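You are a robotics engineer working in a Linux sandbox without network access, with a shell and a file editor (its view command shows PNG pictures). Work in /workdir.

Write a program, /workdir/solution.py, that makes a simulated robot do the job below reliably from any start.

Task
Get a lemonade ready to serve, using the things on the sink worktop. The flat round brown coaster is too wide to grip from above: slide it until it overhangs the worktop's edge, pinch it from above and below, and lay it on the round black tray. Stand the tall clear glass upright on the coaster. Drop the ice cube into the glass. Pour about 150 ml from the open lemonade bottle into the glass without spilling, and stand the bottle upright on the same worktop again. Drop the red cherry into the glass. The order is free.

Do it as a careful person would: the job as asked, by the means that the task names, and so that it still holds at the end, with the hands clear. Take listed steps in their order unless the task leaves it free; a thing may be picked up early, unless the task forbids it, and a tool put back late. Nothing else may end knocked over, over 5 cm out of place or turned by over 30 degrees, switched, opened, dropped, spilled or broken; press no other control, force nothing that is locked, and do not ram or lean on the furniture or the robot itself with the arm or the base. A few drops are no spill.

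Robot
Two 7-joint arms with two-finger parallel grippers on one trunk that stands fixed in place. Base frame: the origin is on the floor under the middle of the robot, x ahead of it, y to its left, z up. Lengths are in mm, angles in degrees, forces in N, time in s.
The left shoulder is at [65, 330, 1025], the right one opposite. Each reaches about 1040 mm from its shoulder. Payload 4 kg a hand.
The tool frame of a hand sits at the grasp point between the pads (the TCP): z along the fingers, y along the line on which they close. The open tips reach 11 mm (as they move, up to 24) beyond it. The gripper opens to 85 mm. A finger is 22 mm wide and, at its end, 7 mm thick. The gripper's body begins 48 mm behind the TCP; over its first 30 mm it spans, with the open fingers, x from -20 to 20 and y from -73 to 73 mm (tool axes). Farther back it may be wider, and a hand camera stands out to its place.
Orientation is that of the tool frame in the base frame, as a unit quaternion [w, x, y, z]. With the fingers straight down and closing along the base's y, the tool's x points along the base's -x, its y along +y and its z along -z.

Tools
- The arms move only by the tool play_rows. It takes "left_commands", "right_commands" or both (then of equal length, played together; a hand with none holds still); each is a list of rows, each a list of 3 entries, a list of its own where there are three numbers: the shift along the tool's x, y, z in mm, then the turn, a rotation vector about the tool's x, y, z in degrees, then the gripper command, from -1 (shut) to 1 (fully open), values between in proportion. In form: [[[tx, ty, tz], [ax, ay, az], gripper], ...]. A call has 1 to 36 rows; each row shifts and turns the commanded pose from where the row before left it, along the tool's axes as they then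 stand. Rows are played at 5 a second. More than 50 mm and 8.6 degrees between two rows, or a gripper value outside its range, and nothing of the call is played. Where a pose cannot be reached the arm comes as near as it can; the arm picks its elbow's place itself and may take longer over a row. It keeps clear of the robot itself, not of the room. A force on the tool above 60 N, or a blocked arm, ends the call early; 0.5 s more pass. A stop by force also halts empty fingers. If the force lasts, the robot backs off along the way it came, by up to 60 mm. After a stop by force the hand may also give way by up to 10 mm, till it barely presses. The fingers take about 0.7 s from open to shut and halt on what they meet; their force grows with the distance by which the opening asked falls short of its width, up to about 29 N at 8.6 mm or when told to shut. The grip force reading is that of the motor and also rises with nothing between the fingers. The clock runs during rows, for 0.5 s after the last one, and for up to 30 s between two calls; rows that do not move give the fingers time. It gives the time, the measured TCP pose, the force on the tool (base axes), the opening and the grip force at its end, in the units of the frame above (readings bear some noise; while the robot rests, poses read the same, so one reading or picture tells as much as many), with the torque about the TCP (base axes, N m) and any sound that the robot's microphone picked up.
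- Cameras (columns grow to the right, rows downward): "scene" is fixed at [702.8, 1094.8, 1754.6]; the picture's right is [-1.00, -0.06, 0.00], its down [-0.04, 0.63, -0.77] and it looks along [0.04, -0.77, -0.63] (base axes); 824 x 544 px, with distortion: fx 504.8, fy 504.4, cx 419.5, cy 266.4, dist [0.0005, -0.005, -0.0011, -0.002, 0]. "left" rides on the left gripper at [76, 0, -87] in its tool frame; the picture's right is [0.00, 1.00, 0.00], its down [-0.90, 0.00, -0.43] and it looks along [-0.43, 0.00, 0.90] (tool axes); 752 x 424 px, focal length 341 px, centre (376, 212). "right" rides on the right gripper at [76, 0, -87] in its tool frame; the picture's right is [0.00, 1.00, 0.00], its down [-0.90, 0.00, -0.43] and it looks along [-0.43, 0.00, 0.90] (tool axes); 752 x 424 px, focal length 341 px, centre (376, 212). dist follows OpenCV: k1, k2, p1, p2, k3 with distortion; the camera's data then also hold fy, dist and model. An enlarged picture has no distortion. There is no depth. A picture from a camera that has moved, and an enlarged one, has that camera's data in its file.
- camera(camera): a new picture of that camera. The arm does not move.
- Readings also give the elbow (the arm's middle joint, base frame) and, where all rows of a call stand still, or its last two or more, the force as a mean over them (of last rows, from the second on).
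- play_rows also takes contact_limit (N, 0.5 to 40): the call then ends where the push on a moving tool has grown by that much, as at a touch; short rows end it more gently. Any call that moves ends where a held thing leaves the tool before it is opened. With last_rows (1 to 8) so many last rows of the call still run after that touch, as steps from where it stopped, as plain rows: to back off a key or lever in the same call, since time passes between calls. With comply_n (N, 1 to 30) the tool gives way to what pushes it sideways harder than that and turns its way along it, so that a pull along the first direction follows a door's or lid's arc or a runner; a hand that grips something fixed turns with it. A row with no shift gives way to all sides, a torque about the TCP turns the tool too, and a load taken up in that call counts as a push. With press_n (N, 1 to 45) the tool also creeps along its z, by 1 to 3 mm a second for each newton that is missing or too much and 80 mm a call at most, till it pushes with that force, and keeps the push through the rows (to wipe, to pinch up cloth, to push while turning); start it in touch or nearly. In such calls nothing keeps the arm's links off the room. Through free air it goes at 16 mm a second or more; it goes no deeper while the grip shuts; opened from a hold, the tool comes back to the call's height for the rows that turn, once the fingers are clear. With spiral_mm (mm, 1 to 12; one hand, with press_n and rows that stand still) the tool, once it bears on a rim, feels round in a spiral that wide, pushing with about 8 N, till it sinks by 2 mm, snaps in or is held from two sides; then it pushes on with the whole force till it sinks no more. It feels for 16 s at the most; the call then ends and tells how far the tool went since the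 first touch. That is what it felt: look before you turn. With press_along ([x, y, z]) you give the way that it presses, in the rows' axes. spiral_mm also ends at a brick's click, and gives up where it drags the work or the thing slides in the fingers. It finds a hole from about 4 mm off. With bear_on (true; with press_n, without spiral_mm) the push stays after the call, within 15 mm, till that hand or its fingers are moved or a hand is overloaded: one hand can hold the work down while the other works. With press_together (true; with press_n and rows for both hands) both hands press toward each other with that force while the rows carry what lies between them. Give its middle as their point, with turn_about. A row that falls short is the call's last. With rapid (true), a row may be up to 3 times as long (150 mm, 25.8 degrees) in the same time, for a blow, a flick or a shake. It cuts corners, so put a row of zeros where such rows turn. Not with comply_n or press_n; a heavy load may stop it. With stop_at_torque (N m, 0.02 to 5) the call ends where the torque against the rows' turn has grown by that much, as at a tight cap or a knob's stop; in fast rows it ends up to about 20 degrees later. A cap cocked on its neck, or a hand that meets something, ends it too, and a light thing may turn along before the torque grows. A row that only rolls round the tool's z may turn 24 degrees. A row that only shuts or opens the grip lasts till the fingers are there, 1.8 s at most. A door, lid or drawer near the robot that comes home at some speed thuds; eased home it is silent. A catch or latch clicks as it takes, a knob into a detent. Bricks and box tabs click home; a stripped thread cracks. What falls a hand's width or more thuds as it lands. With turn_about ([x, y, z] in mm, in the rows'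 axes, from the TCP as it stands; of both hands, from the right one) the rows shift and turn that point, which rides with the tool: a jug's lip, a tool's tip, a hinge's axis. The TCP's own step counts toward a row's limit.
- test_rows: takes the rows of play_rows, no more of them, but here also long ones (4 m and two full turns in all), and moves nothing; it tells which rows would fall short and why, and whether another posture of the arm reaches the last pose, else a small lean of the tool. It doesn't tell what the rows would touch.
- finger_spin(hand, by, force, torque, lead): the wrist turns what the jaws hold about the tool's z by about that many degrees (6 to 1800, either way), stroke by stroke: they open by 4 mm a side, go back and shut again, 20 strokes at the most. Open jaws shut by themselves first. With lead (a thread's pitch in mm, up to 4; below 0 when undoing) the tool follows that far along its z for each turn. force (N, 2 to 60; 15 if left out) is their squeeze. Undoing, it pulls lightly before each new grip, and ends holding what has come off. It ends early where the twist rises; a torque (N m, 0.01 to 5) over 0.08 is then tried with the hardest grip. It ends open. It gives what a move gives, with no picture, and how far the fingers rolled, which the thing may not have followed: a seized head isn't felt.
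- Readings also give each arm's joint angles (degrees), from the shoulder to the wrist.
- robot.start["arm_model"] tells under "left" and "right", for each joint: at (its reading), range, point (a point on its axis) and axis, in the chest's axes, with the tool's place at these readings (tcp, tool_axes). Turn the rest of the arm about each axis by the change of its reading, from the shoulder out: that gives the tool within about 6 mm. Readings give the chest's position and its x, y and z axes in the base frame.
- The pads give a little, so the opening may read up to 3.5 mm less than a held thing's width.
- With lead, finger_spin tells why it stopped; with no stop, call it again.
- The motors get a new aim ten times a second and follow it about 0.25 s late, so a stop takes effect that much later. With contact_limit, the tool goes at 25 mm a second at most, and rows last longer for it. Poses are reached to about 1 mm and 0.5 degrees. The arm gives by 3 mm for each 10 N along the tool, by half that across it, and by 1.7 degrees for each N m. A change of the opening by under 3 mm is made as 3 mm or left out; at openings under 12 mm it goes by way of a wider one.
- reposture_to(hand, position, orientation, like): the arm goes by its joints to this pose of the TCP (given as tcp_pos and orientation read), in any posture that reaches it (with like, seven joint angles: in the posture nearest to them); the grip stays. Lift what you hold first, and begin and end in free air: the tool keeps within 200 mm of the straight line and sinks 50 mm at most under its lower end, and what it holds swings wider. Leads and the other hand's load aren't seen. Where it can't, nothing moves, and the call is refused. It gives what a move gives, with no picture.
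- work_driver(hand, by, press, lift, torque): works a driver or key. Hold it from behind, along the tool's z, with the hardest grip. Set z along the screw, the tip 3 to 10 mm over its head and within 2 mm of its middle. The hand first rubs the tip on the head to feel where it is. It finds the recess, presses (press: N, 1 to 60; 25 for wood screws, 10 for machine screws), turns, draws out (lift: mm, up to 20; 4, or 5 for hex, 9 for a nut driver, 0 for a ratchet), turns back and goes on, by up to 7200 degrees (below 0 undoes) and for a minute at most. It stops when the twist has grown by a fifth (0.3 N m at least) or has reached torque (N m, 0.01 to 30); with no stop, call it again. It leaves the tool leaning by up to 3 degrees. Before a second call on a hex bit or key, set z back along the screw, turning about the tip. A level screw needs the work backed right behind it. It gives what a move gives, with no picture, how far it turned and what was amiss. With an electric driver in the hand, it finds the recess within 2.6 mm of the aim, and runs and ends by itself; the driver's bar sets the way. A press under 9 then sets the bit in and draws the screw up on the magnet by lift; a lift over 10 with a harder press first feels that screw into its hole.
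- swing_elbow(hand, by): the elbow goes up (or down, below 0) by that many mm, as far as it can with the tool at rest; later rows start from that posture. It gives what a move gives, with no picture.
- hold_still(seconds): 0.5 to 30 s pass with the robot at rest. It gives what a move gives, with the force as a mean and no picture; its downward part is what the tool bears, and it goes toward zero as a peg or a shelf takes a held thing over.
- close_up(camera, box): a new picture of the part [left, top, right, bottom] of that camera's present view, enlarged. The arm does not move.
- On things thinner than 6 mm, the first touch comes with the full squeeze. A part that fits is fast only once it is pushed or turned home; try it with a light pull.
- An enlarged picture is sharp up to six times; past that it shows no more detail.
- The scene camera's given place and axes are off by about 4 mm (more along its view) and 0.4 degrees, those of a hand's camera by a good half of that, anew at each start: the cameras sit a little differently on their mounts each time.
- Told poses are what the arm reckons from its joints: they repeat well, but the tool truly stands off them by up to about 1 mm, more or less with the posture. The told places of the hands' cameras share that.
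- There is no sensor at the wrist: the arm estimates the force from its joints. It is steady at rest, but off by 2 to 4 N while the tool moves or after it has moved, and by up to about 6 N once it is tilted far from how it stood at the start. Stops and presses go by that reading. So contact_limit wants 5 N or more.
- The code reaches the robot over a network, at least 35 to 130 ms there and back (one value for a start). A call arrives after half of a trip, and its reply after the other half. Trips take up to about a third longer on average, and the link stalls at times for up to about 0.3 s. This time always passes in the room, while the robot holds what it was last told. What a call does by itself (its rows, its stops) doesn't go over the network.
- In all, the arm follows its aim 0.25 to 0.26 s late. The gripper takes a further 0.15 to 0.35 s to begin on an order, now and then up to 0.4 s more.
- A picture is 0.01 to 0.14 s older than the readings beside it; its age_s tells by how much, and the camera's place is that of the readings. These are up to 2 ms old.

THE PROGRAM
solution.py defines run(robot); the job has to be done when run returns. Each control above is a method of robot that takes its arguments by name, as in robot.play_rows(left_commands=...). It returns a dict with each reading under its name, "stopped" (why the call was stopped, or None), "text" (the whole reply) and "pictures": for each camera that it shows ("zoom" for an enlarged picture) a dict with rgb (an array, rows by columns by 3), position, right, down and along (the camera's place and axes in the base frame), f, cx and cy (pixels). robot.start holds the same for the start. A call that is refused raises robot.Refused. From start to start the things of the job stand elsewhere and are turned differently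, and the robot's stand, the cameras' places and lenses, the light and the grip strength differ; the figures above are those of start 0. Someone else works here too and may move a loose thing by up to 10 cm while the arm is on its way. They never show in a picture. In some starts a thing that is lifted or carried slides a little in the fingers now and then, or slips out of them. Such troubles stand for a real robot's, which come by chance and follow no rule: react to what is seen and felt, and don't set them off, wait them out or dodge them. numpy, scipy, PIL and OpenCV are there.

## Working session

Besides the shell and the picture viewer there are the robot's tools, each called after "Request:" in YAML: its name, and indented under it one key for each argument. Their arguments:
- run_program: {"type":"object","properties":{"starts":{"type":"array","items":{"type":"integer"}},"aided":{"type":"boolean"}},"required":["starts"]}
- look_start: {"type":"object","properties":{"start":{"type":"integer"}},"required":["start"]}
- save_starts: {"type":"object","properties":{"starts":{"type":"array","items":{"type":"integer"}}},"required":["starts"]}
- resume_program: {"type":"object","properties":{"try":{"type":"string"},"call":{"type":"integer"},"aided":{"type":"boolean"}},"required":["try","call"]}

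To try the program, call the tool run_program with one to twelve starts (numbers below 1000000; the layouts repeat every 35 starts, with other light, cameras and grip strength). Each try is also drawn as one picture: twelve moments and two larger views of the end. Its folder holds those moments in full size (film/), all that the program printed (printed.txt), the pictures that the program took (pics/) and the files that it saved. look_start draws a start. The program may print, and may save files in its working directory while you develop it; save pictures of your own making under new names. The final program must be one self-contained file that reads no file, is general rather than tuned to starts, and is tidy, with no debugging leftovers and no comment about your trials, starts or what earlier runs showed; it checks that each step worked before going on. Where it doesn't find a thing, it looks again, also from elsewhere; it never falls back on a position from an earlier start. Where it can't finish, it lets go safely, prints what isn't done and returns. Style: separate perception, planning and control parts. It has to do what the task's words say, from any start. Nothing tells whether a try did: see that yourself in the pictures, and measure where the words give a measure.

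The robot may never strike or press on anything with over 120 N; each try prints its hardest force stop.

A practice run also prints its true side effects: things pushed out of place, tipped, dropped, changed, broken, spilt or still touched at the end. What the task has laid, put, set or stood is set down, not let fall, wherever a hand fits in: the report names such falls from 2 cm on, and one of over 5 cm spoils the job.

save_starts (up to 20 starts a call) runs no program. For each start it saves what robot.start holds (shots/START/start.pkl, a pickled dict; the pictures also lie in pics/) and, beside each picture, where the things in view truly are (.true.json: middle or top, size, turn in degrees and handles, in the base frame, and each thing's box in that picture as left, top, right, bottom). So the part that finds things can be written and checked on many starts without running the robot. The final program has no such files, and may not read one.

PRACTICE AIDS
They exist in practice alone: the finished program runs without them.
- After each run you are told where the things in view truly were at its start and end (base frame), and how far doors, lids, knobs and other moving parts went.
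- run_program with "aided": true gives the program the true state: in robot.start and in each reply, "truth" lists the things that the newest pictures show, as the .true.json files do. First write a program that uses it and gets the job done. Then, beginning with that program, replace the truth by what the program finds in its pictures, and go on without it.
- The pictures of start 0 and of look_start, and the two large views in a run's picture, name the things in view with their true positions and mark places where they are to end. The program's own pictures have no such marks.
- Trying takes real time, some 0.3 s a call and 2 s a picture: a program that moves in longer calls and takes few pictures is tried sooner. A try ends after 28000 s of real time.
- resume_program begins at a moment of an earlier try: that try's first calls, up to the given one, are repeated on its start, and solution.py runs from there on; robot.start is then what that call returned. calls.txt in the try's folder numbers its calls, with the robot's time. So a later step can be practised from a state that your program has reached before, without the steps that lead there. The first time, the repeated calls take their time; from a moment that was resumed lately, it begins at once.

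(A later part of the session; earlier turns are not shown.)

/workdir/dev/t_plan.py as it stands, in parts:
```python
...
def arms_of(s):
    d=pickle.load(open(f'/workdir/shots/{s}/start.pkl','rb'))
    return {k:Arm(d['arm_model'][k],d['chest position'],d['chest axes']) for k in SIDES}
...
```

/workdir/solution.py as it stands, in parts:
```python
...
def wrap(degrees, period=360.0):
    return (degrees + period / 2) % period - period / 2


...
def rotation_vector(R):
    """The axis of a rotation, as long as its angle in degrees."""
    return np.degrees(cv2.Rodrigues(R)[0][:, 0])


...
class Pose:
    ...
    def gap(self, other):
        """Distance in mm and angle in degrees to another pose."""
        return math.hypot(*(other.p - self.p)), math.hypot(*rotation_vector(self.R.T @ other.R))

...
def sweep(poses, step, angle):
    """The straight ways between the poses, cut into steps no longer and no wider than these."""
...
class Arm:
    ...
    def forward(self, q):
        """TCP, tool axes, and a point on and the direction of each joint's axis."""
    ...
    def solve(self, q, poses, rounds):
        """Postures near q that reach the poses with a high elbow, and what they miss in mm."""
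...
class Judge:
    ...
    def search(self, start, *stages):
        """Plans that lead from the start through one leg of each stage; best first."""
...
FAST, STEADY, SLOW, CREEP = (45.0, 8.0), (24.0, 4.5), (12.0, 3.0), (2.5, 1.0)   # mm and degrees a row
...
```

```bash
cd /workdir && cat dev/lg.sh dev/ds.py dev/mock.py dev/build.sh && ls runs runs/009_start1 | head -40 && dev/lg.sh 009 1 | cut -c1-210
```

```text
#!/bin/bash
# dev/lg.sh RUN START [width]
grep -v ' pic ' /workdir/runs/$1_start$2/printed.txt | sed -e 's/stopped in row \([0-9]*\) ([a-z]* hand): the force on the tool changed.*/TOUCH r\1/' -e 's/^ *[0-9]*r *[0-9.]* //' -e 's/, /,/g' | cut -c1-${3:-150}
"""Dataset of the pictures taken in aided runs."""
import sys,glob,pickle,json,cv2,numpy as np; sys.path.insert(0,'/workdir'); sys.path.insert(0,'/workdir/dev')
def shots(run):
    d=run if run.startswith('/') else '/workdir/runs/'+run
    L=pickle.load(open(d+'/log.pkl','rb'));F=[f for f in sorted(glob.glob(d+'/pics/*.png'),key=lambda f:int(f.split('/')[-1].split('_')[0])) if not f.split('/')[-1].startswith('000_')]
    if isinstance(L,dict): L=L['pics']
    assert len(L)==len(F),(run,len(L),len(F))
    for k,(l,f) in enumerate(zip(L,F)): l['file']=f;l['k']=k;l['run']=d.split('/')[-1]
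    return L
def data(l):
    d=json.load(open(l['file'][:-4]+'.json'));d['rgb']=cv2.imread(l['file'])[...,::-1].copy();return d
def sheet(ims,cols,scale=1,out='/workdir/dev/v.png'):
    ims=[cv2.resize(i,None,fx=scale,fy=scale,interpolation=cv2.INTER_AREA) for i in ims]
    h=max(i.shape[0] for i in ims);w=max(i.shape[1] for i in ims)
    ims=[np.pad(i,((0,h-i.shape[0]+2),(0,w-i.shape[1]+2),(0,0))) for i in ims];ims+=[np.zeros_like(ims[0])]*(-len(ims)%cols)
    cv2.imwrite(out,np.vstack([np.hstack(ims[i:i+cols]) for i in range(0,len(ims),cols)]))
def label(im,t): 
    im=np.ascontiguousarray(im);cv2.putText(im,t,(4,20),0,.7,(0,0,0),4);cv2.putText(im,t,(4,20),0,.7,(0,255,255),1);return im
if __name__=='__main__':
    L=shots(sys.argv[1]);ks=[int(k) for k in sys.argv[4:]]
    sheet([label(cv2.imread(L[k]['file']),'%d %s'%(k,L[k]['tag'])) for k in ks],int(sys.argv[2]),float(sys.argv[3]))
"""Kinematic stand-in for the robot, for checking the program's logic offline."""
import sys,os,time,pickle,json; sys.path.insert(0,'/workdir'); sys.path.insert(0,'/workdir/dev')
import solution as S
from solution import np,Pose,Rotation,UP,vec,heading,turn,apart
from t_plan import true_world,arms_of
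NAMES={'tray':'round tray','coaster':'coaster','glass':'tall glass','ice':'ice cube','bottle':'lemonade bottle','cherry':'cocktail cherry','cap':'lid'}
H={'tray':24,'coaster':6,'glass':150,'ice':24,'bottle':233,'cherry':19,'cap':16};WID={'coaster':6,'glass':62,'ice':26,'bottle':58,'cherry':20}
class Mock:
    class Refused(Exception): pass
    def __init__(s,n,seed=None):
        s.d=pickle.load(open(f'/workdir/shots/{n%35}/start.pkl','rb'));s.W=true_world(n%35);s.arms=arms_of(n%35);s.clock=0
        s.q={k:np.array(s.d[k+'_joint angles']) for k in S.SIDES};s.w={k:85. for k in S.SIDES};s.held={k:None for k in S.SIDES}
        s.P={k:s.fk(k) for k in S.SIDES};s.rng=np.random.default_rng(n);s.move=n>=35;s.moved=set();s.hits=[]
        s.start={**s.d,**s.reply()};s.start['pictures']=s.d['pictures']
    def fk(s,k):
        p,R,_,_=s.arms[k].forward(s.q[k][None]);return Pose(p[0],R[0])
    def truth(s):
        w=s.W.worktop
        T=[dict(name=NAMES[k],centre=list((p+UP*H[k]/2).round()),foot_top_z=[round(p[2]),0],yaw=s.W.ice_yaw,tilt=0) for k,p in s.W.places.items()]
        T+=[dict(name=n,centre=list(c[0]),foot_top_z=[910,0],tilt=0) for n,c in zip(('spray bottle','washing-up liquid'),s.W.clutter)]
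        return T+[dict(name='right sink unit worktop',yaw=w.azimuth-90)]
    def reply(s,stopped=None,text=''):
        r=dict(stopped=stopped,text=text,clock=s.clock,truth=s.truth())
        for k in S.SIDES:
            x,y,z,w=Rotation.from_matrix(s.P[k].R).as_quat()
            r.update({k+'_tcp_pos':s.P[k].p,k+'_orientation':[w,x,y,z],k+'_joint angles':s.q[k],k+'_gripper_width':round(s.w[k],1),k+'_finger_force':28 if s.held[k] else 0,k+'_wrist_force':[0,0,0]})
        return r
    def camera(s,camera): return dict(pictures={camera:s.d['pictures'][camera]},truth=s.truth())
    def close_up(s,camera,box): return dict(pictures={'zoom':s.d['pictures'][camera]},truth=s.truth())
    def hold_still(s,seconds): s.clock+=seconds; return s.reply()
    def reposture_to(s,hand,position,orientation,like):
        s.q[hand]=np.array(like);s.P[hand]=s.fk(hand);s.clock+=6;return s.reply()
    def test_rows(s,**kw):
        k='left' if 'left_commands' in kw else 'right';P,q=s.P[k],s.q[k][None]
        for t,a,g in kw[k+'_commands']:
            N=Pose(P.place(t),P.R@turn(a,1))
            for x in S.sweep([P,N],50,9)[1:]: q,m=s.arms[k].solve(q,[x],6)
            if m[0]>4: return dict(text='would fall short')
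            P=N
        return dict(text='every row is in reach')
    def play_rows(s,contact_limit=None,**kw):
        k='left' if 'left_commands' in kw else 'right';rows=kw[k+'_commands'];assert 1<=len(rows)<=36;s.clock+=.5
        for t,a,g in rows:
            assert np.linalg.norm(t)<=50 and np.linalg.norm(a)<=8.6 and -1<=g<=1
            N=Pose(s.P[k].place(t),s.P[k].R@turn(a,1));q,m=s.arms[k].solve(s.q[k][None],[N],6);s.clock+=.2
            if m[0]>8: print('MOCK: out of reach',m)
            s.q[k]=q[0];old,s.P[k]=s.P[k],N;P=s.W.places;want=(g+1)*42.5
            if s.held[k]:
                n,loc=s.held[k]
                if want>WID[n]: s.held[k]=None;s.w[k]=want;P[n]=s.W.set_down(n,P[n])
                else:
                    P[n]=N.place(loc)
                    if contact_limit and P[n][2]<s.W.set_down(n,P[n])[2]: return s.reply('touch')
            else:
                s.w[k]=want
                if want<1:
                    for n in WID:
                        l=N.local(P[n]+UP*(min(H[n]/2,N.p[2]-P[n][2]) if H[n]<100 else N.p[2]-P[n][2]))
                        if np.abs(l[:2]).max()<12 and -15<l[2]<(70 if n=='coaster' else 28): s.held[k]=(n,N.local(P[n]));s.w[k]=WID[n]
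                pts=N.place(S.hand_points(round(s.w[k])))
                if contact_limit and s.W.gap_to_room(pts).min()<0: return s.reply('touch')
                tip=N.place(S.lowest_corner(s.w[k],75))
                if tip[2]<915 and abs(s.w[k]-55)<1 and apart(tip,P['coaster'])<43: P['coaster']=vec(tip+S.unit(vec(P['coaster']-tip,0))*43,910)
                for n in WID:
                    if s.move and n not in s.moved and apart(N.p,P[n])<220 and N.p[2]<1120 and P[n][2]==910:
                        s.moved.add(n)
                        for _ in range(50):
                            c=P[n]+heading(s.rng.uniform(0,360))*s.rng.uniform(30,100);r=S.SHAPES[n][0][0]
                            if s.W.worktop.margin(c)>r+12 and s.W.gap_to_things(c,(n,))>r+10 and apart(c,P['tray'])>180+r and apart(c,N.p)>120: P[n]=c;break
            pts=N.place(S.hand_points(round(s.w[k])))
            g=min(s.W.gap_to_room(pts).min(),s.W.gap_to_things(pts,('coaster','ice','cherry')+((s.held[k][0],) if s.held[k] else ())).min())
            if g<-2: s.hits.append((round(s.clock),round(g)))
        return s.reply()
if __name__=='__main__':
    os.makedirs('/tmp/mock',exist_ok=True);os.chdir('/tmp/mock')
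    import io,contextlib
    for n in map(int,sys.argv[1:]):
        m=Mock(n);S.TRUE.clear();S.JOB[0]=None;t=time.time();f=io.StringIO()
        with contextlib.redirect_stdout(f): S.run(m)
        out=f.getvalue();open(f'/tmp/mock/{n}.txt','w').write(out);P=m.W.places
        ok=apart(P['coaster'],P['tray'])<30 and all(apart(P[k],P['coaster'])<15 for k in('glass','ice','cherry')) and S.JOB[0].poured>0 and not any(m.held.values())
        print(n,'OK' if ok else 'FAIL','sim %d cpu %d'%(m.clock,time.time()-t),'swings',out.count(' repo'),'hits',m.hits[:3],[l[16:] for l in out.split('\n') if l.startswith(('While','Not done','MOCK','Trace'))][:6],flush=True)
#!/bin/bash
cd /workdir; cat src/*.py "$@" > solution.py; python3 -m py_compile solution.py
runs:
003_start0
004_start0
005_start0
006_start0
007_start0
008_start0
009_start1
009_start17
009_start4
009_start6

runs/009_start1:
calls.txt
film
film.png
log.pkl
pics
printed.txt
solution.py
   9.2 r repo  0 [289,-658,1270] F [1,1,0] w 85.2 0 q [-32,0,23,69,0,92,0]  
  10.0 r play  1 [289,-658,1271] F [1,0,-1] w 85.2 0 q [-32,0,23,69,0,92,0]  
  22.6 l repo  0 [425,267,1270] F [0,2,2] w 85.2 0 q [57,-10,4,99,56,85,-85]  
  23.6 l play  2 [425,266,1205] F [2,3,3] w 85.2 0 q [56,-10,3,110,56,79,-95]  
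  26.4 l play  4 [381,430,1205] F [3,2,4] w 85.2 0 q [74,-57,20,121,62,78,-50]  
  28.5 l play  4 [426,592,1206] F [3,0,4] w 85.2 0 q [90,-80,27,85,60,99,10]  
  32.0 l play 12 [288,657,1271] F [1,-1,0] w 85.2 0 q [60,-28,62,70,43,105,-35]  
  36.0 r play 12 [425,-167,1206] F [2,0,4] w 85.2 0 q [-50,-26,-80,98,25,62,-71]  
  38.4 r play  4 [381,-329,1205] F [3,0,2] w 85.2 0 q [16,-36,4,123,18,40,-20]  
  41.1 r play  4 [425,-494,1206] F [-2,-1,2] w 85.2 0 q [63,-56,56,101,22,61,29]  
  46.7 r play 10 [578,-341,1063] F [-1,1,2] w 55.2 0 q [133,-32,107,85,37,72,-26]  
  47.6 r play  1 [578,-342,1064] F [1,-2,2] w 55.2 0 q [132,-32,107,85,37,72,-26]  
  49.2 r play  4 [638,-341,993] F [1,0,2] w 55.2 0 q [142,-42,115,82,46,67,-30]  
  52.0 r play 10 [708,-343,942] F [0,0,-1] w 55.2 0 q [150,-52,120,71,51,67,-28]  
  53.9 r play  6 [708,-343,932] F [0,0,2] w 55.2 0 q [150,-52,120,72,51,66,-28] TOUCH r6
  54.7 r play  1 [708,-341,933] F [1,1,1] w 55.2 0 q [150,-52,120,72,51,66,-28]  
      truth: coaster [641.0,-342.0,913.0] -> [494.0,-341.0,913.0] tilt 0
  58.1 r play 14 [541,-342,934] F [1,0,1] w 55.2 0 q [131,-35,112,108,47,50,-39]  
  60.5 r play  9 [499,-341,1044] F [1,-1,0] w 55.2 0 q [115,-25,94,102,33,64,-28]  
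  64.2 r play 10 [289,-657,1271] F [3,2,-1] w 85.2 0 q [54,-24,67,70,35,101,-28]  
  73.6 l repo  0 [408,-292,1271] F [5,0,8] w 85.2 0 q [83,26,5,88,-71,-52,-32]  
  75.4 l play  6 [407,-292,1033] F [5,1,7] w 50.4 0 q [83,48,4,101,-55,-69,-67]  
  77.9 l play  8 [432,-305,913] F [4,2,8] w 50.4 0 q [80,64,4,95,-52,-74,-76]  
  79.9 l play  7 [446,-314,914] F [4,2,7] w 50.4 0 q [79,65,4,93,-50,-72,-76]  
  82.4 l play  1 [446,-314,914] F [4,2,8] w 6.0 40 q [79,65,5,93,-50,-72,-76]  
  90.0 l play 30 [698,68,1169] F [3,1,4] w 6.0 41 q [12,22,-3,77,-28,38,-51]  
  94.0 l play 16 [698,68,987] F [3,0,5] w 6.0 40 q [-2,34,-25,96,-41,7,-27]  
      truth: coaster [733.0,40.0,948.0] -> [730.0,42.0,944.0] tilt 35
  95.9 l play  1 [698,68,987] F [3,-1,4] w 26.0 0 q [-2,34,-25,96,-41,7,-27]  
      truth: coaster [730.0,42.0,944.0] -> [727.0,46.0,917.0] tilt 0
  99.5 l play 15 [668,91,947] F [5,0,5] w 26.0 0 q [-15,40,-42,105,-37,-5,-22]  
 101.1 l play  5 [637,116,1057] F [3,0,3] w 26.0 0 q [-12,21,-29,103,-39,16,-30]  
 106.2 l play 16 [289,659,1266] F [0,-1,0] w 85.2 0 q [-41,0,15,69,0,91,1]  
 117.4 r repo  0 [462,-128,1270] F [1,0,3] w 85.2 0 q [73,13,6,97,-104,-94,68]  
 119.2 r play  6 [464,-128,1035] F [3,-1,3] w 85.2 0 q [73,36,6,117,-104,-82,28]  
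 120.0 r play  1 [461,-127,1037] F [2,0,4] w 85.2 0 q [73,35,6,117,-105,-83,28]  
 121.4 r play  3 [517,-161,1024] F [1,-1,2] w 85.2 0 q [66,37,10,119,-96,-76,26]  
 123.8 r play  8 [589,-205,1009] F [1,-1,3] w 85.2 0 q [56,40,14,118,-85,-68,23]  
 125.7 r play  1 [588,-206,1010] F [0,-1,2] w 62.4 42 q [56,39,14,118,-85,-68,23]  
 130.9 r play 18 [728,46,1065] F [-2,0,0] w 62.4 41 q [29,38,-1,102,-1,-39,1]  
 132.1 r play  2 [727,46,1045] F [1,-2,2] w 62.4 41 q [28,40,-1,102,0,-42,1]  
 135.8 r play 15 [727,46,1020] F [0,-3,5] w 62.4 42 q [28,43,-1,104,0,-47,1] TOUCH r15
 137.9 r play  1 [727,46,1019] F [-1,-2,3] w 85.2 0 q [28,43,-1,104,0,-47,1]  
 139.9 r play  7 [615,-17,1051] F [-1,-2,3] w 85.2 0 q [28,29,-2,127,0,-55,1]  
 152.6 r play 25 [286,-656,1270] F [2,0,2] w 85.2 0 q [56,-26,64,70,-141,-103,148]  
 155.7 l play  9 [420,501,1016] F [3,1,3] w 62.0 0 q [-27,1,26,126,-54,45,99]  
 157.1 l play  3 [460,494,961] F [3,1,3] w 62.0 0 q [-25,11,22,129,-72,39,114]  
 159.4 l play  4 [541,480,973] F [0,0,3] w 62.0 0 q [-18,16,19,119,-69,35,100]  
 164.4 l play 18 [570,474,939] F [2,2,5] w 62.0 0 q [-16,22,18,118,-79,32,108]  
 166.0 l play  1 [569,474,939] F [2,2,5] w 26.0 42 q [-16,22,18,118,-79,32,108]  
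 171.2 l play 22 [656,77,1123] F [2,2,1] w 26.0 41 q [41,20,26,82,-18,41,13]  
 173.4 l play  7 [722,48,1109] F [2,2,4] w 26.0 42 q [36,31,24,69,-21,44,14]  
      truth: ice [726.0,47.0,1092.0] -> [724.0,48.0,948.0] tilt 90
 174.8 l play  1 [722,47,1109] F [3,0,4] w 43.6 0 q [36,31,24,69,-21,44,14]  ['heard: thud']
      truth: ice [724.0,48.0,948.0] -> [725.0,45.0,947.0] tilt 90
 176.3 l play  4 [654,77,1125] F [2,1,4] w 43.6 0 q [40,20,25,82,-17,41,13]  
 182.1 l play 16 [288,656,1269] F [-1,1,0] w 85.2 0 q [41,-14,72,70,21,94,-17]  
 192.7 r repo  0 [445,-234,1270] F [1,-2,2] w 85.2 0 q [-14,-9,-3,87,-32,77,52]  
 194.5 r play  6 [444,-234,1015] F [1,0,2] w 56.4 0 q [-9,-1,0,129,-55,38,92]  
 195.4 r play  1 [444,-233,1015] F [0,0,2] w 56.4 0 q [-9,-1,0,129,-54,38,90]  
 197.1 r play  3 [476,-206,958] F [0,-1,1] w 56.4 0 q [-6,10,-5,132,-76,26,110]  
 198.8 r play  4 [535,-151,973] F [0,-1,2] w 56.4 0 q [3,15,-5,120,-64,22,90]  
 202.9 r play 18 [556,-133,938] F [0,-1,3] w 56.4 0 q [0,22,-13,119,-73,15,98]  
 204.5 r play  1 [556,-133,938] F [0,-1,2] w 12.4 42 q [0,22,-13,118,-72,16,98]  
 208.1 r play 14 [659,8,1127] F [0,-3,1] w 10.4 42 q [43,26,22,73,-17,44,11]  
While trying to drop the cherry into the glass: the right hand was stopped: its load is gone.
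      truth: cherry [663.0,10.0,1108.0] -> [670.0,-62.0,919.0] tilt 97
 209.7 r play  1 [660,8,1127] F [0,-1,2] w 85.2 0 q [43,26,22,73,-17,44,12]  ['heard: thud']
While trying to drop the cherry into the glass: no way was found to take the cherry.
While trying to drop the cherry into the glass: no way was found to take the cherry.
While trying to drop the cherry into the glass: no way was found to take the cherry.
While trying to drop the cherry into the glass: no way was found to take the cherry.
Not done: drop the cherry into the glass
```

```bash
cd /workdir && head -c 1500 runs/009_start1/calls.txt; echo; dev/lg.sh 009 17 | cut -c1-170 | tail -75
```

```text
1 0.2 s camera
2 9.2 s reposture_to
3 10.0 s play_rows
4 22.6 s reposture_to
5 23.6 s play_rows
6 23.7 s camera
7 23.8 s close_up
8 24.1 s test_rows
9 26.4 s play_rows
10 26.4 s camera
11 26.5 s close_up
12 26.8 s test_rows
13 28.5 s play_rows
14 28.6 s camera
15 28.7 s close_up
16 29.0 s test_rows
17 32.0 s play_rows
18 32.2 s test_rows
19 36.0 s play_rows
20 36.1 s camera
21 36.2 s close_up
22 36.5 s test_rows
23 38.4 s play_rows
24 38.5 s camera
25 38.6 s close_up
26 38.8 s test_rows
27 41.1 s play_rows
28 41.2 s camera
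29 41.3 s close_up
30 43.1 s test_rows
31 46.7 s play_rows
32 46.8 s test_rows
33 47.6 s play_rows
34 47.7 s camera
35 47.8 s close_up
36 49.2 s play_rows
37 49.2 s camera
38 49.3 s close_up
39 52.0 s play_rows
40 53.9 s play_rows
41 54.7 s play_rows
42 58.1 s play_rows
43 60.5 s play_rows
44 60.6 s camera
45 60.7 s close_up
46 61.6 s test_rows
47 64.2 s play_rows
48 73.6 s reposture_to
49 75.4 s play_rows
50 75.5 s test_rows
51 75.6 s camera
52 75.7 s close_up
53 77.9 s play_rows
54 79.9 s play_rows
55 82.4 s play_rows
56 82.7 s test_rows
57 90.0 s play_rows
58 90.1 s camera
59 90.2 s close_up
60 94.0 s play_rows
61 95.9 s play_rows
62 99.5 s play_rows
63 101.1 s play_rows
64 101.2 s camera
65 101.3 s close_up
66 102.2 s test_rows
67 106.2 s play_rows
68 117.4 s reposture_to
69 119.2 s play_rows
70 119.2 s test_rows
71 120.0 s play_rows
72 120.1 s camera
73 120.2 s close_up
74 121.4 s play_rows
75 121.5 s camera
76 121.6 s close_up
77 123.8 s play_rows
78 
  73.8 r play  1 [558,-369,1042] F [1,1,2] w 85.2 0 q [-8,3,-4,127,0,0,0]  
  76.0 r play  8 [459,-360,1134] F [2,2,1] w 85.2 0 q [-8,-19,-2,126,-4,23,4]  
While trying to lay the coaster on the tray: the glass was in the way.
  80.0 r play  8 [593,-516,1064] F [-1,0,0] w 55.3 0 q [-12,25,17,74,-15,69,30]  
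  80.8 r play  1 [593,-514,1065] F [-2,0,1] w 55.3 0 q [-12,25,17,74,-15,69,30]  
  82.4 r play  4 [653,-515,994] F [0,0,3] w 55.3 0 q [-11,35,16,70,-17,63,29]  
  85.1 r play 10 [723,-514,940] F [-2,0,1] w 55.3 0 q [-11,47,15,57,-18,64,26]  
  87.1 r play  6 [723,-515,934] F [-1,0,3] w 55.3 0 q [-11,47,15,58,-18,62,27] TOUCH r6
  87.8 r play  1 [723,-515,935] F [-2,1,2] w 55.3 0 q [-11,47,15,58,-18,62,26]  
      truth: coaster [656.0,-515.0,913.0] -> [493.0,-515.0,913.0] tilt 0
  91.6 r play 16 [540,-516,936] F [1,0,2] w 55.3 0 q [-16,25,12,99,-18,44,38]  
  94.0 r play  9 [499,-516,1046] F [0,-2,2] w 55.3 0 q [-16,14,15,93,-12,61,34]  
  98.7 r play 13 [408,-564,1034] F [2,4,0] w 50.3 0 q [-72,44,10,117,-74,102,73]  
 101.3 r play  9 [432,-550,913] F [1,2,0] w 50.3 0 q [-70,62,6,115,-77,96,88]  
 103.3 r play  7 [447,-542,913] F [1,1,-1] w 50.3 0 q [-68,61,6,116,-80,95,88]  
 105.0 r play  1 [447,-542,913] F [1,1,0] w 6.0 29 q [-68,61,6,116,-80,95,88]  
 112.9 r play 33 [695,-60,1168] F [0,0,1] w 6.0 29 q [37,20,21,80,-16,32,-78]  
 116.9 r play 16 [695,-61,987] F [0,2,1] w 6.0 28 q [21,30,-2,100,-25,-1,-65]  
      truth: coaster [732.0,-43.0,950.0] -> [728.0,-45.0,945.0] tilt 36
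 118.1 r play  1 [695,-60,988] F [0,2,0] w 26.0 0 q [22,30,-2,100,-25,-1,-65]  
      truth: coaster [728.0,-45.0,945.0] -> [720.0,-48.0,917.0] tilt 0
 121.6 r play 15 [660,-76,947] F [1,3,2] w 26.0 0 q [16,31,-10,109,-22,-11,-65]  
 123.3 r play  5 [622,-91,1057] F [0,1,0] w 26.0 0 q [31,15,10,109,-25,7,-66]  
 128.2 r play 16 [290,-659,1267] F [0,-2,2] w 85.2 0 q [12,-3,64,70,3,91,-1]  
 134.6 l play 25 [471,-249,1036] F [-5,1,1] w 85.2 0 q [20,51,-54,113,-14,-56,46]  
 135.4 l play  1 [472,-249,1036] F [-5,2,-1] w 85.2 0 q [19,51,-55,112,-14,-55,46]  
 136.9 l play  3 [509,-300,1025] F [-4,1,-2] w 85.2 0 q [24,56,-52,100,-13,-49,49]  
 139.3 l play  8 [558,-369,1009] F [-4,0,0] w 85.2 0 q [30,63,-49,82,-14,-39,53]  
 141.1 l play  1 [559,-369,1010] F [-5,1,0] w 61.2 29 q [30,63,-49,82,-14,-39,53]  
 145.8 l play 19 [718,-47,1063] F [-4,2,-5] w 61.2 29 q [0,48,-49,102,-16,-45,45]  
 147.1 l play  2 [721,-49,1044] F [-3,0,-4] w 61.2 30 q [0,51,-48,102,-14,-47,44]  
 150.2 l play 15 [721,-49,1023] F [-5,2,-1] w 61.2 30 q [1,53,-47,103,-12,-50,43] TOUCH r13
 151.4 l play  1 [721,-49,1023] F [-5,2,-1] w 85.2 0 q [1,53,-47,103,-12,-50,43]  
 153.3 l play  7 [609,15,1055] F [-5,2,-1] w 85.2 0 q [-7,41,-52,126,-14,-60,37]  
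 160.8 l play 23 [440,331,1017] F [-2,1,-1] w 62.4 0 q [-97,36,-99,124,14,32,37]  
 162.2 l play  3 [471,303,960] F [-2,1,-1] w 62.4 0 q [-79,35,-81,128,17,18,34]  
 163.7 l play  4 [533,250,972] F [-3,0,1] w 62.4 0 q [-59,33,-71,119,16,17,28]  
 167.9 l play 18 [554,233,940] F [-3,1,1] w 62.4 0 q [-48,34,-60,119,18,10,26]  
 169.4 l play  1 [554,233,940] F [-2,1,1] w 26.0 30 q [-48,33,-59,119,18,10,26]  
 173.6 l play 17 [653,-10,1124] F [-3,1,1] w 26.0 30 q [10,28,-33,73,26,44,-17]  
 175.7 l play  7 [718,-48,1110] F [-2,1,-1] w 26.0 30 q [16,39,-30,57,29,49,-15]  
      truth: ice [723.0,-51.0,1093.0] -> [723.0,-49.0,965.0] tilt 2
 176.9 l play  1 [718,-47,1111] F [-1,1,0] w 44.0 0 q [16,39,-30,57,29,49,-15]  ['heard: thud']
      truth: ice [723.0,-49.0,965.0] -> [715.0,-56.0,946.0] tilt 0
 178.3 l play  4 [653,-9,1125] F [-2,1,0] w 44.0 0 q [9,28,-34,73,26,45,-17]  
 183.8 l play 18 [288,656,1267] F [-1,-1,1] w 85.2 0 q [-40,-1,15,70,0,91,0]  
 188.4 r play 18 [463,-351,1015] F [-1,2,-1] w 56.4 0 q [86,-37,90,118,4,41,60]  
 189.8 r play  3 [488,-320,957] F [0,2,0] w 56.4 0 q [100,-40,102,122,7,28,58]  
 191.3 r play  4 [540,-256,973] F [0,2,0] w 56.4 0 q [116,-36,108,116,6,26,50]  
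 195.5 r play 18 [557,-232,938] F [-1,-1,1] w 56.4 0 q [125,-39,115,116,9,19,48]  
 197.3 r play  1 [557,-233,938] F [0,2,0] w 15.1 29 q [125,-39,115,117,9,19,48]  
 201.1 r play 13 [661,-106,1126] F [0,2,0] w 14.5 29 q [146,-27,121,91,2,28,29]  
 203.2 r play  7 [716,-54,1111] F [-1,1,-1] w 14.5 30 q [163,-34,131,80,9,29,22]  
      truth: ice [715.0,-56.0,946.0] -> [717.0,-58.0,946.0] tilt 0
      truth: cherry [721.0,-47.0,1094.0] -> [736.0,-53.0,964.0] tilt 67
 204.4 r play  1 [715,-53,1111] F [-1,1,-1] w 32.0 0 q [163,-34,131,80,9,29,22]  ['heard: thud']
 205.9 r play  4 [662,-106,1126] F [0,3,0] w 32.0 0 q [146,-28,120,91,2,28,29]  
 212.7 r play 16 [289,-656,1269] F [0,-1,2] w 84.8 0 q [78,2,139,70,-3,92,5]  
 214.0 l play  1 [288,657,1270] F [-2,-2,2] w 85.2 0 q [-40,0,15,69,0,92,0]  
 221.2 l repo  0 [629,227,1270] F [-3,2,-2] w 85.2 0 q [27,2,-1,109,-81,-36,70]  
 222.6 l play  4 [628,227,1106] F [-1,0,-1] w 85.2 0 q [26,17,-3,127,-50,-52,28]  
 223.4 l play  1 [629,228,1106] F [0,0,-1] w 85.2 0 q [26,17,-3,127,-50,-52,28]  
 224.8 l play  3 [693,236,1093] F [-4,3,-1] w 85.2 0 q [22,24,-1,119,-42,-48,25]  
 227.5 l play 10 [774,249,1010] F [-5,0,-1] w 85.2 0 q [16,40,0,109,-32,-51,16]  
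 229.4 l play  1 [773,248,1011] F [-3,-1,2] w 58.5 29 q [17,41,0,109,-32,-52,16]  
 235.2 r play 24 [516,-50,1064] F [1,1,0] w 84.8 0 q [98,118,134,133,-116,55,20]  
 239.0 l play 13 [776,46,1065] F [-5,3,-4] w 58.5 26 q [3,40,-20,98,15,-33,2]  
 242.0 l play 12 [775,46,1052] F [-2,2,-4] w 58.5 26 q [26,40,6,102,0,-43,42]  
 245.1 l play 12 [777,47,1065] F [-4,1,-5] w 58.5 27 q [3,40,-20,98,15,-33,2]  
 247.7 l play  9 [774,248,1065] F [-3,2,-5] w 58.5 26 q [1,33,-8,110,-2,-41,6]  
 248.9 l play  3 [774,249,1034] F [-3,5,-6] w 58.5 26 q [1,36,-8,111,-2,-46,6]  
 251.3 l play 15 [774,249,1021] F [-1,2,-3] w 58.5 26 q [1,38,-8,112,-2,-49,6] TOUCH r9
      truth: bottle [775.0,249.0,1027.0] -> [774.0,252.0,1026.0] tilt 0
 252.4 l play  1 [774,249,1022] F [-2,2,0] w 85.2 0 q [1,38,-8,112,-2,-48,6]  
 254.8 l play  9 [648,263,1113] F [-5,3,-1] w 85.2 0 q [-1,15,-9,129,-2,-42,4]  
```

```bash
cd /workdir && cat dev/t_plan.py | head -40 && cat > dev/t_ik.py <<'E'
import sys,re,pickle; sys.path.insert(0,'/workdir'); sys.path.insert(0,'/workdir/dev')
from solution import *
from t_plan import arms_of
def moves(run,n):
    out=[];last={}
    for l in open(f'/workdir/runs/{run}_start{n}/printed.txt'):
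        m=re.search(r' ([lr]) (play|repo) *(\d+) \[.*q \[(.*?)\]',l)
        if m:
            s='left' if m[1]=='l' else 'right';q=np.array(eval(m[4]),float)
            if s in last and m[2]=='play': out.append((s,last[s],q,int(m[3])))
            last[s]=q
    return out
def track(arm,q,poses,W=np.ones(7)):
    for P in poses:
        for it in range(3):
            at,R,pts,axes=arm.forward(q[None])
            e=np.r_[P.p-at[0],250*np.radians(rotation_vector(P.R@R[0].T))]
            J=np.concatenate([np.cross(axes[0],at[0]-pts[0]),250*axes[0]],1).T
            d=W*(J.T@np.linalg.solve((J*W)@J.T+10*np.eye(6),e))
            q=np.clip(q+np.degrees(d),arm.low,arm.high)
    return q
for n in (1,17,4,6):
    A=arms_of(n)
    for s,q0,q1,k in moves('009',n):
        arm=A[s];P=[Pose(*[x[0] for x in arm.forward(q[None])[:2]]) for q in (q0,q1)]
        d,a=P[0].gap(P[1])
        if np.abs(q1-q0).max()<12: continue
        if not any(abs(1+int(max(d/p[0],a/p[1]))-k)<=1 for p in (FAST,STEADY,SLOW)): continue
        q=track(arm,q0,sweep(P,10,2))
        print(n,s[0],k,'%3.0f %3.0f'%(d,a),q0.astype(int),q1.astype(int),np.round(wrap(q-q1)).astype(int))
E
export OMP_NUM_THREADS=1 OPENBLAS_NUM_THREADS=1; python3 dev/t_ik.py | head -90
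```

```text
import sys,time,pickle,json; sys.path.insert(0,'/workdir')
from solution import *
def true_world(s):
    T={t['name']:t for t in json.load(open(f'/workdir/shots/{s}/pics/000_scene.true.json'))['things']}
    az=T['right sink unit worktop']['yaw']+90; tray=vec(T['round tray']['centre'],910)
    w=Worktop(tray-heading(az)*242,az,-546,627)
    names={'tray':'round tray','coaster':'coaster','glass':'tall glass','ice':'ice cube','bottle':'lemonade bottle','cherry':'cocktail cherry'}
    P={k:vec(T[v]['centre'],910) for k,v in names.items()}; P['cap']=w.at(242+130,350)
    return World(w,P,[(w.at(242+268,-160),60,270),(w.at(242+278,140),50,225)],T['ice cube']['yaw'])
def arms_of(s):
    d=pickle.load(open(f'/workdir/shots/{s}/start.pkl','rb'))
    return {k:Arm(d['arm_model'][k],d['chest position'],d['chest axes']) for k in SIDES}
def desc(plans,k=0):
    if not plans: return 'NONE'
    p=plans[0];R=p.legs[k].poses[-1].R;R2=p.poses[-1].R
    return '%s%.1f(%d,%d>%d)'%(p.side[0],p.cost,azimuth_of(R[:,2]+1e-3*R[:,0]),np.degrees(np.arcsin(-R[2,2])),azimuth_of(R2[:,2]))
if __name__=='__main__':
  for s in map(int,sys.argv[1:]) if sys.argv[1:] else range(35):
    W=true_world(s);arms=arms_of(s);by={k:station(k,arms[k]).postures for k in SIDES}
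    t=time.time();pl=Planner(arms,W,by);out=[]
    a=pl.push();out.append('push '+desc(a))
    if not a:
        r=pl.make_room(Planner.push);out.append('room '+desc(r))
    else:
        spot=a[0].legs[1].poses[-1].place(a[0].hold.foot);out.append('pinch '+desc(pl.supposing('coaster',spot).pinch()))
    pl=pl.supposing('coaster',W.places['tray']+UP*4)
    out.append('glass '+desc(pl.shift('glass',W.places['tray']+UP*10)))
    pl=pl.supposing('glass',W.places['tray']+UP*10)
    out.append('ice '+desc(pl.drop('ice')));out.append('ch '+desc(pl.drop('cherry')))
    p=pl.pour();out.append('pour '+desc(p))
    if p:
        w=Planner(arms,pl.world,{**by,p[0].side:p[0].postures[-7:]}).by_either_hand(pl.moves.watches(p[0].legs[-1].tilt),sides=[OTHER[p[0].side]]);out.append('watch '+desc(w))
    print(s,' '.join(out),'%.0fs'%(time.time()-t),flush=True)
1 l 4 164  31 [ 56 -10   3 110  56  79 -95] [ 74 -57  20 121  62  78 -50] [-8  3  2  0 -4 -8  5]
1 l 4 170  30 [ 74 -57  20 121  62  78 -50] [ 90 -80  27  85  60  99  10] [-1  0  1  0 -1 -1  1]
1 l 12 158  91 [ 90 -80  27  85  60  99  10] [ 60 -28  62  70  43 105 -35] [ 13 -10 -11   0  15  12 -11]
1 r 12 512  44 [-32   0  23  69   0  92   0] [-50 -26 -80  98  25  62 -71] [0 0 0 0 0 0 0]
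1 r 4 167  29 [-50 -26 -80  98  25  62 -71] [ 16 -36   4 123  18  40 -20] [ 2  0  0  0  2  0 -2]
1 r 4 176  30 [ 16 -36   4 123  18  40 -20] [ 63 -56  56 101  22  61  29] [0 0 0 0 0 0 0]
1 r 10 262  49 [ 63 -56  56 101  22  61  29] [133 -32 107  85  37  72 -26] [ 3  4 10  0 -7 -3  6]
1 r 14 166   1 [150 -52 120  72  51  66 -28] [131 -35 112 108  47  50 -39] [0 0 0 0 0 0 0]
1 r 9 118   1 [131 -35 112 108  47  50 -39] [115 -25  94 102  33  64 -28] [0 0 0 0 0 0 0]
1 r 10 442  56 [115 -25  94 102  33  64 -28] [ 54 -24  67  70  35 101 -28] [ 1 -1 -1  0  1  1 -1]
1 l 6 240   0 [ 83  26   5  88 -71 -52 -32] [ 83  48   4 101 -55 -69 -67] [1 0 1 0 0 0 0]
1 l 16 170   1 [ 12  22  -3  77 -28  38 -51] [ -2  34 -25  96 -41   7 -27] [0 0 0 0 0 0 0]
1 l 5 118   1 [-15  40 -42 105 -37  -5 -22] [-12  21 -29 103 -39  16 -30] [0 0 0 0 0 0 0]
1 l 16 682  54 [-12  21 -29 103 -39  16 -30] [-41   0  15  69   0  91   1] [-2  0 -2  0  0  0  0]
1 r 6 240   2 [  73   13    6   97 -104  -94   68] [  73   36    6  117 -104  -82   28] [ 0  0 -1  0  0  0  0]
1 r 7 132   1 [ 28  43  -1 104   0 -47   1] [ 28  29  -2 127   0 -55   1] [0 0 0 0 0 0 0]
1 l 9 319  67 [-41   0  15  69   0  91   1] [-27   1  26 126 -54  45  99] [-1  0 -1  0  0  0  0]
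1 l 3  74   1 [-27   1  26 126 -54  45  99] [-25  11  22 129 -72  39 114] [0 0 0 0 0 0 0]
1 l 4  77   1 [-25  11  22 129 -72  39 114] [-18  16  19 119 -69  35 100] [0 0 0 0 0 0 0]
1 l 7  76   1 [ 41  20  26  82 -18  41  13] [ 36  31  24  69 -21  44  14] [ 0  0  1  0 -1  0  0]
1 l 4  76   0 [ 36  31  24  69 -21  44  14] [ 40  20  25  82 -17  41  13] [0 0 1 0 0 0 0]
1 l 16 699  80 [ 40  20  25  82 -17  41  13] [ 41 -14  72  70  21  94 -17] [-5  3  1  0 -5 -1  4]
1 r 6 253   1 [-14  -9  -3  87 -32  77  52] [ -9  -1   0 129 -55  38  92] [-2  0 -2  0  0  0  0]
1 r 3  73   1 [ -9  -1   0 129 -54  38  90] [ -6  10  -5 132 -76  26 110] [0 0 0 0 0 0 0]
1 r 4  82   1 [ -6  10  -5 132 -76  26 110] [  3  15  -5 120 -64  22  90] [0 0 0 0 0 0 0]
17 l 4 169  30 [ -56   -9 -106   98   48   75  -92] [ -64   51 -162  123   72  107  -83] [ 6  1 -1  0  1  6 -3]
17 l 3 107   0 [ -64   51 -162  123   72  107  -83] [ -68   46 -148  106   78   94  -65] [10  4 -3  0  5 11 -3]
17 l 2  66   0 [-75   2 -12  99 126 -86 -79] [-74   2 -11  87 126 -93 -89] [-1  0 -1  0  0  0  0]
17 r 10 418  43 [-71   1 -16  68   0  92   0] [-57 -42 -50 109 -10  49 -27] [ -6  -5   3   0 -11   3  11]
17 r 4 172  30 [-57 -42 -50 109 -10  49 -27] [  2 -34  23 121 -10  40  28] [-1  0  0  0 -1  0  1]
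17 r 2  66   0 [  2 -34  23 121 -10  40  28] [  0 -32  20 109 -10  50  25] [0 0 0 0 0 0 0]
17 r 7 160  49 [-76  15  -8  84 -52  91 102] [-82 -30 -30 127 -56  46  59] [ 3  1  1  0  2 -2 -2]
17 r 3  67   1 [-82 -30 -30 127 -56  46  59] [-84 -18 -46 129 -64  27  64] [0 0 0 0 0 0 0]
17 r 8  83   1 [-84 -18 -46 129 -64  27  64] [-68   7 -52 128 -62  -7  64] [ 8 -1  9  0  8  2 -9]
17 r 8 214  35 [ -8 -19  -2 126  -4  23   4] [-12  25  17  74 -15  69  30] [1 0 1 0 0 0 0]
17 r 16 183   1 [-11  47  15  58 -18  62  26] [-16  25  12  99 -18  44  38] [ 1  0  1  0 -1  0  1]
17 r 9 120   2 [-16  25  12  99 -18  44  38] [-16  14  15  93 -12  61  34] [0 0 0 0 0 0 0]
17 r 13 103  99 [-16  14  15  93 -12  61  34] [-72  44  10 117 -74 102  73] [2 0 3 0 0 2 0]
17 r 16 179   2 [ 37  20  21  80 -16  32 -78] [ 21  30  -2 100 -25  -1 -65] [0 0 0 0 0 0 0]
17 r 5 116   1 [ 16  31 -10 109 -22 -11 -65] [ 31  15  10 109 -25   7 -66] [0 0 0 0 0 0 0]
17 r 16 688  53 [ 31  15  10 109 -25   7 -66] [12 -3 64 70  3 91 -1] [ 6 -1  4  0  1  0 -1]
17 l 3  64   1 [ 19  51 -55 112 -14 -55  46] [ 24  56 -52 100 -13 -49  49] [0 0 0 0 0 0 0]
17 l 8  85   1 [ 24  56 -52 100 -13 -49  49] [ 30  63 -49  82 -14 -39  53] [0 0 0 0 0 0 0]
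17 l 7 130   1 [  1  53 -47 103 -12 -50  43] [ -7  41 -52 126 -14 -60  37] [0 0 0 0 0 0 0]
17 l 3  71   1 [-97  36 -99 124  14  32  37] [-79  35 -81 128  17  18  34] [0 0 0 0 0 0 0]
17 l 4  90   2 [-79  35 -81 128  17  18  34] [-59  33 -71 119  16  17  28] [0 0 0 0 0 0 0]
17 l 7  77   1 [ 10  28 -33  73  26  44 -17] [ 16  39 -30  57  29  49 -15] [0 0 0 0 0 0 0]
17 l 4  81   1 [ 16  39 -30  57  29  49 -15] [  9  28 -34  73  26  45 -17] [ 1  0  1  0 -1  0  1]
17 l 18 766  86 [  9  28 -34  73  26  45 -17] [-40  -1  15  70   0  91   0] [-1  0 -1  0  0  0  0]
17 r 3  70   1 [ 86 -37  90 118   4  41  60] [100 -40 102 122   7  28  58] [0 0 0 0 0 0 0]
17 r 4  81   1 [100 -40 102 122   7  28  58] [116 -36 108 116   6  26  50] [ 0  0  0  0 -1  0  1]
17 r 7  83   1 [146 -27 121  91   2  28  29] [163 -34 131  80   9  29  22] [ 0  0  1  0 -1  0  1]
17 r 4  78   1 [163 -34 131  80   9  29  22] [146 -28 120  91   2  28  29] [ 0  0  0  0  1  0 -1]
17 r 16 677 102 [146 -28 120  91   2  28  29] [ 78   2 139  70  -3  92   5] [0 0 0 0 0 0 0]
17 l 4 161   1 [ 27   2  -1 109 -81 -36  70] [ 26  17  -3 127 -50 -52  28] [0 0 0 0 0 0 0]
17 l 10 118   2 [ 22  24  -1 119 -42 -48  25] [ 16  40   0 109 -32 -51  16] [ 0  0 -1  0  0  0  0]
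17 l 12  13  45 [  3  40 -20  98  15 -33   2] [ 26  40   6 102   0 -43  42] [0 0 0 0 0 0 0]
17 l 12  13  45 [ 26  40   6 102   0 -43  42] [  3  40 -20  98  15 -33   2] [0 0 0 0 0 0 0]
17 l 9 194  22 [  3  40 -20  98  15 -33   2] [  1  33  -8 110  -2 -41   6] [ 0  0 -1  0  0  0  1]
4 l 4 175  30 [ 88  16  33  84  39  46 -63] [ 12   6  -7  95 -39  33  50] [27  0 30  1 -6  2  5]
4 l 4 169  30 [ 12   6  -7  95 -39  33  50] [ -9  44 -17  38 -40  82  72] [ 3 -1  9  0 -7  2  2]
4 l 17 697 133 [ -9  44 -17  38 -40  82  72] [-44   0  12  69   0  91   0] [-2  0 -2  0  0  0  0]
4 r 6 265  41 [-61   0  -6  68   0  92   0] [-51 -54 -30 116  17  75 -50] [-17  -7   7   0 -14  -4  22]
4 r 5 177  33 [-51 -54 -30 116  17  75 -50] [-10 -67   9 107  27  98 -14] [0 0 0 0 0 0 0]
4 r 4 173  31 [-10 -67   9 107  27  98 -14] [ 19 -81  23  82  41 111  20] [0 0 0 0 0 0 0]
4 r 7 235  48 [ 19 -81  23  82  41 111  20] [ 29 -47  58 109  44  84 -20] [ 5 -6 -4  0  4  6 -6]
4 r 4  92   2 [ 29 -48  58 109  44  84 -20] [ 41 -49  74 112  53  74 -25] [0 0 0 0 0 0 0]
4 r 14 165   1 [ 55 -54  88 109  62  67 -28] [ 27 -53  70 130  56  67 -26] [0 0 0 0 0 0 0]
4 r 9 119   1 [ 27 -53  70 130  56  67 -26] [ 16 -51  50 118  41  84 -18] [-1  1  0  0  0 -1  1]
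4 r 13 102 102 [ 16 -51  50 118  41  84 -18] [ -25 -112   68  125   23   65  -33] [0 0 0 0 0 0 0]
4 r 16 187   1 [ 72 -31  89  96 -10  51 -32] [ 82 -45 104 117  -2  23 -22] [0 0 0 0 0 0 0]
4 r 5 117   0 [ 78 -50 106 121   1  21 -18] [ 63 -41  91 113  -5  41 -21] [0 0 0 0 0 0 0]
4 r 19 284  77 [ 63 -41  91 113  -5  41 -21] [-38   8  21 128  10 -20 -12] [125 -17 123   1 -14   0  20]
4 r 8  86   1 [-42  18  19 120  13 -24 -16] [-45  30  16 109  14 -25 -19] [0 0 0 0 0 0 0]
4 r 7 272  29 [ 85  74 123 120 -44  44 -14] [136  29  94 121  12  59 -92] [-20  46  37   0 -49  19  68]
4 r 3  66   1 [136  29  94 121  12  58 -92] [122  32  85 128  11  43 -90] [0 0 0 0 0 0 0]
4 r 4  83   1 [122  32  85 128  11  43 -90] [110  27  87 129  17  35 -83] [0 0 0 0 0 0 0]
4 r 7  79   2 [ 82  16  85 101  20  56 -64] [ 59  20  74  98  13  48 -54] [0 0 0 0 0 0 0]
4 r 4  75   1 [ 59  20  74  98  13  48 -54] [ 82  15  85 101  21  56 -65] [0 0 0 0 0 0 0]
4 r 12 200  46 [ 82  15  85 101  21  56 -65] [ 88 -34  89  98  34  84 -37] [ 0  4  5  0 -4 -3  5]
4 r 3  70   1 [ 88 -34  88  98  34  84 -37] [ 82 -33  87 112  35  73 -40] [ 0 -1 -1  0  1  1 -1]
6 l 2  65   0 [-38 -18   0 104 -10  40  12] [-36 -18   1 116 -12  28  15] [0 0 0 0 0 0 0]
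6 l 4 170  30 [-36 -18   1 116 -12  28  15] [-33  20  68  88 -73  96 101] [ 2  1  4  0 -2  2  1]
6 l 2  87  15 [-33  20  68  88 -73  96 101] [-61  39  47  53 -82 112  97] [ 3  2  8  0 -5  3  0]
6 l 10 199  77 [-61  39  47  53 -82 112  97] [-4 -2 50 70  2 91 -1] [11 -1 10  0  1  0 -1]
6 r 18 810  44 [-82   1 -27  67   1  92   0] [-93 -68 -45  32 -58 110 -52] [  2   3 -14   0  13  -4  -3]
6 r 4 170  29 [-93 -68 -45  32 -58 110 -52] [ -54   -2 -126  101   56   68  -90] [ -11  -66   88    0 -115    7  100]
6 r 2  67   1 [ -54   -2 -126  101   56   68  -90] [ -52   -1 -124   89   53   76  -80] [-2  0 -2  0  0  0  0]
6 r 12 493  92 [  0 -24  -2 118 -38  40  47] [-40   0  16  69   0  91   0] [-2  0 -2  0  0  0  0]
6 l 16 705  55 [-4 -2 50 70  2 91 -1] [ 31  29  -3  66  11  72 -36] [ 1  0  2  0 -1  0  1]
```

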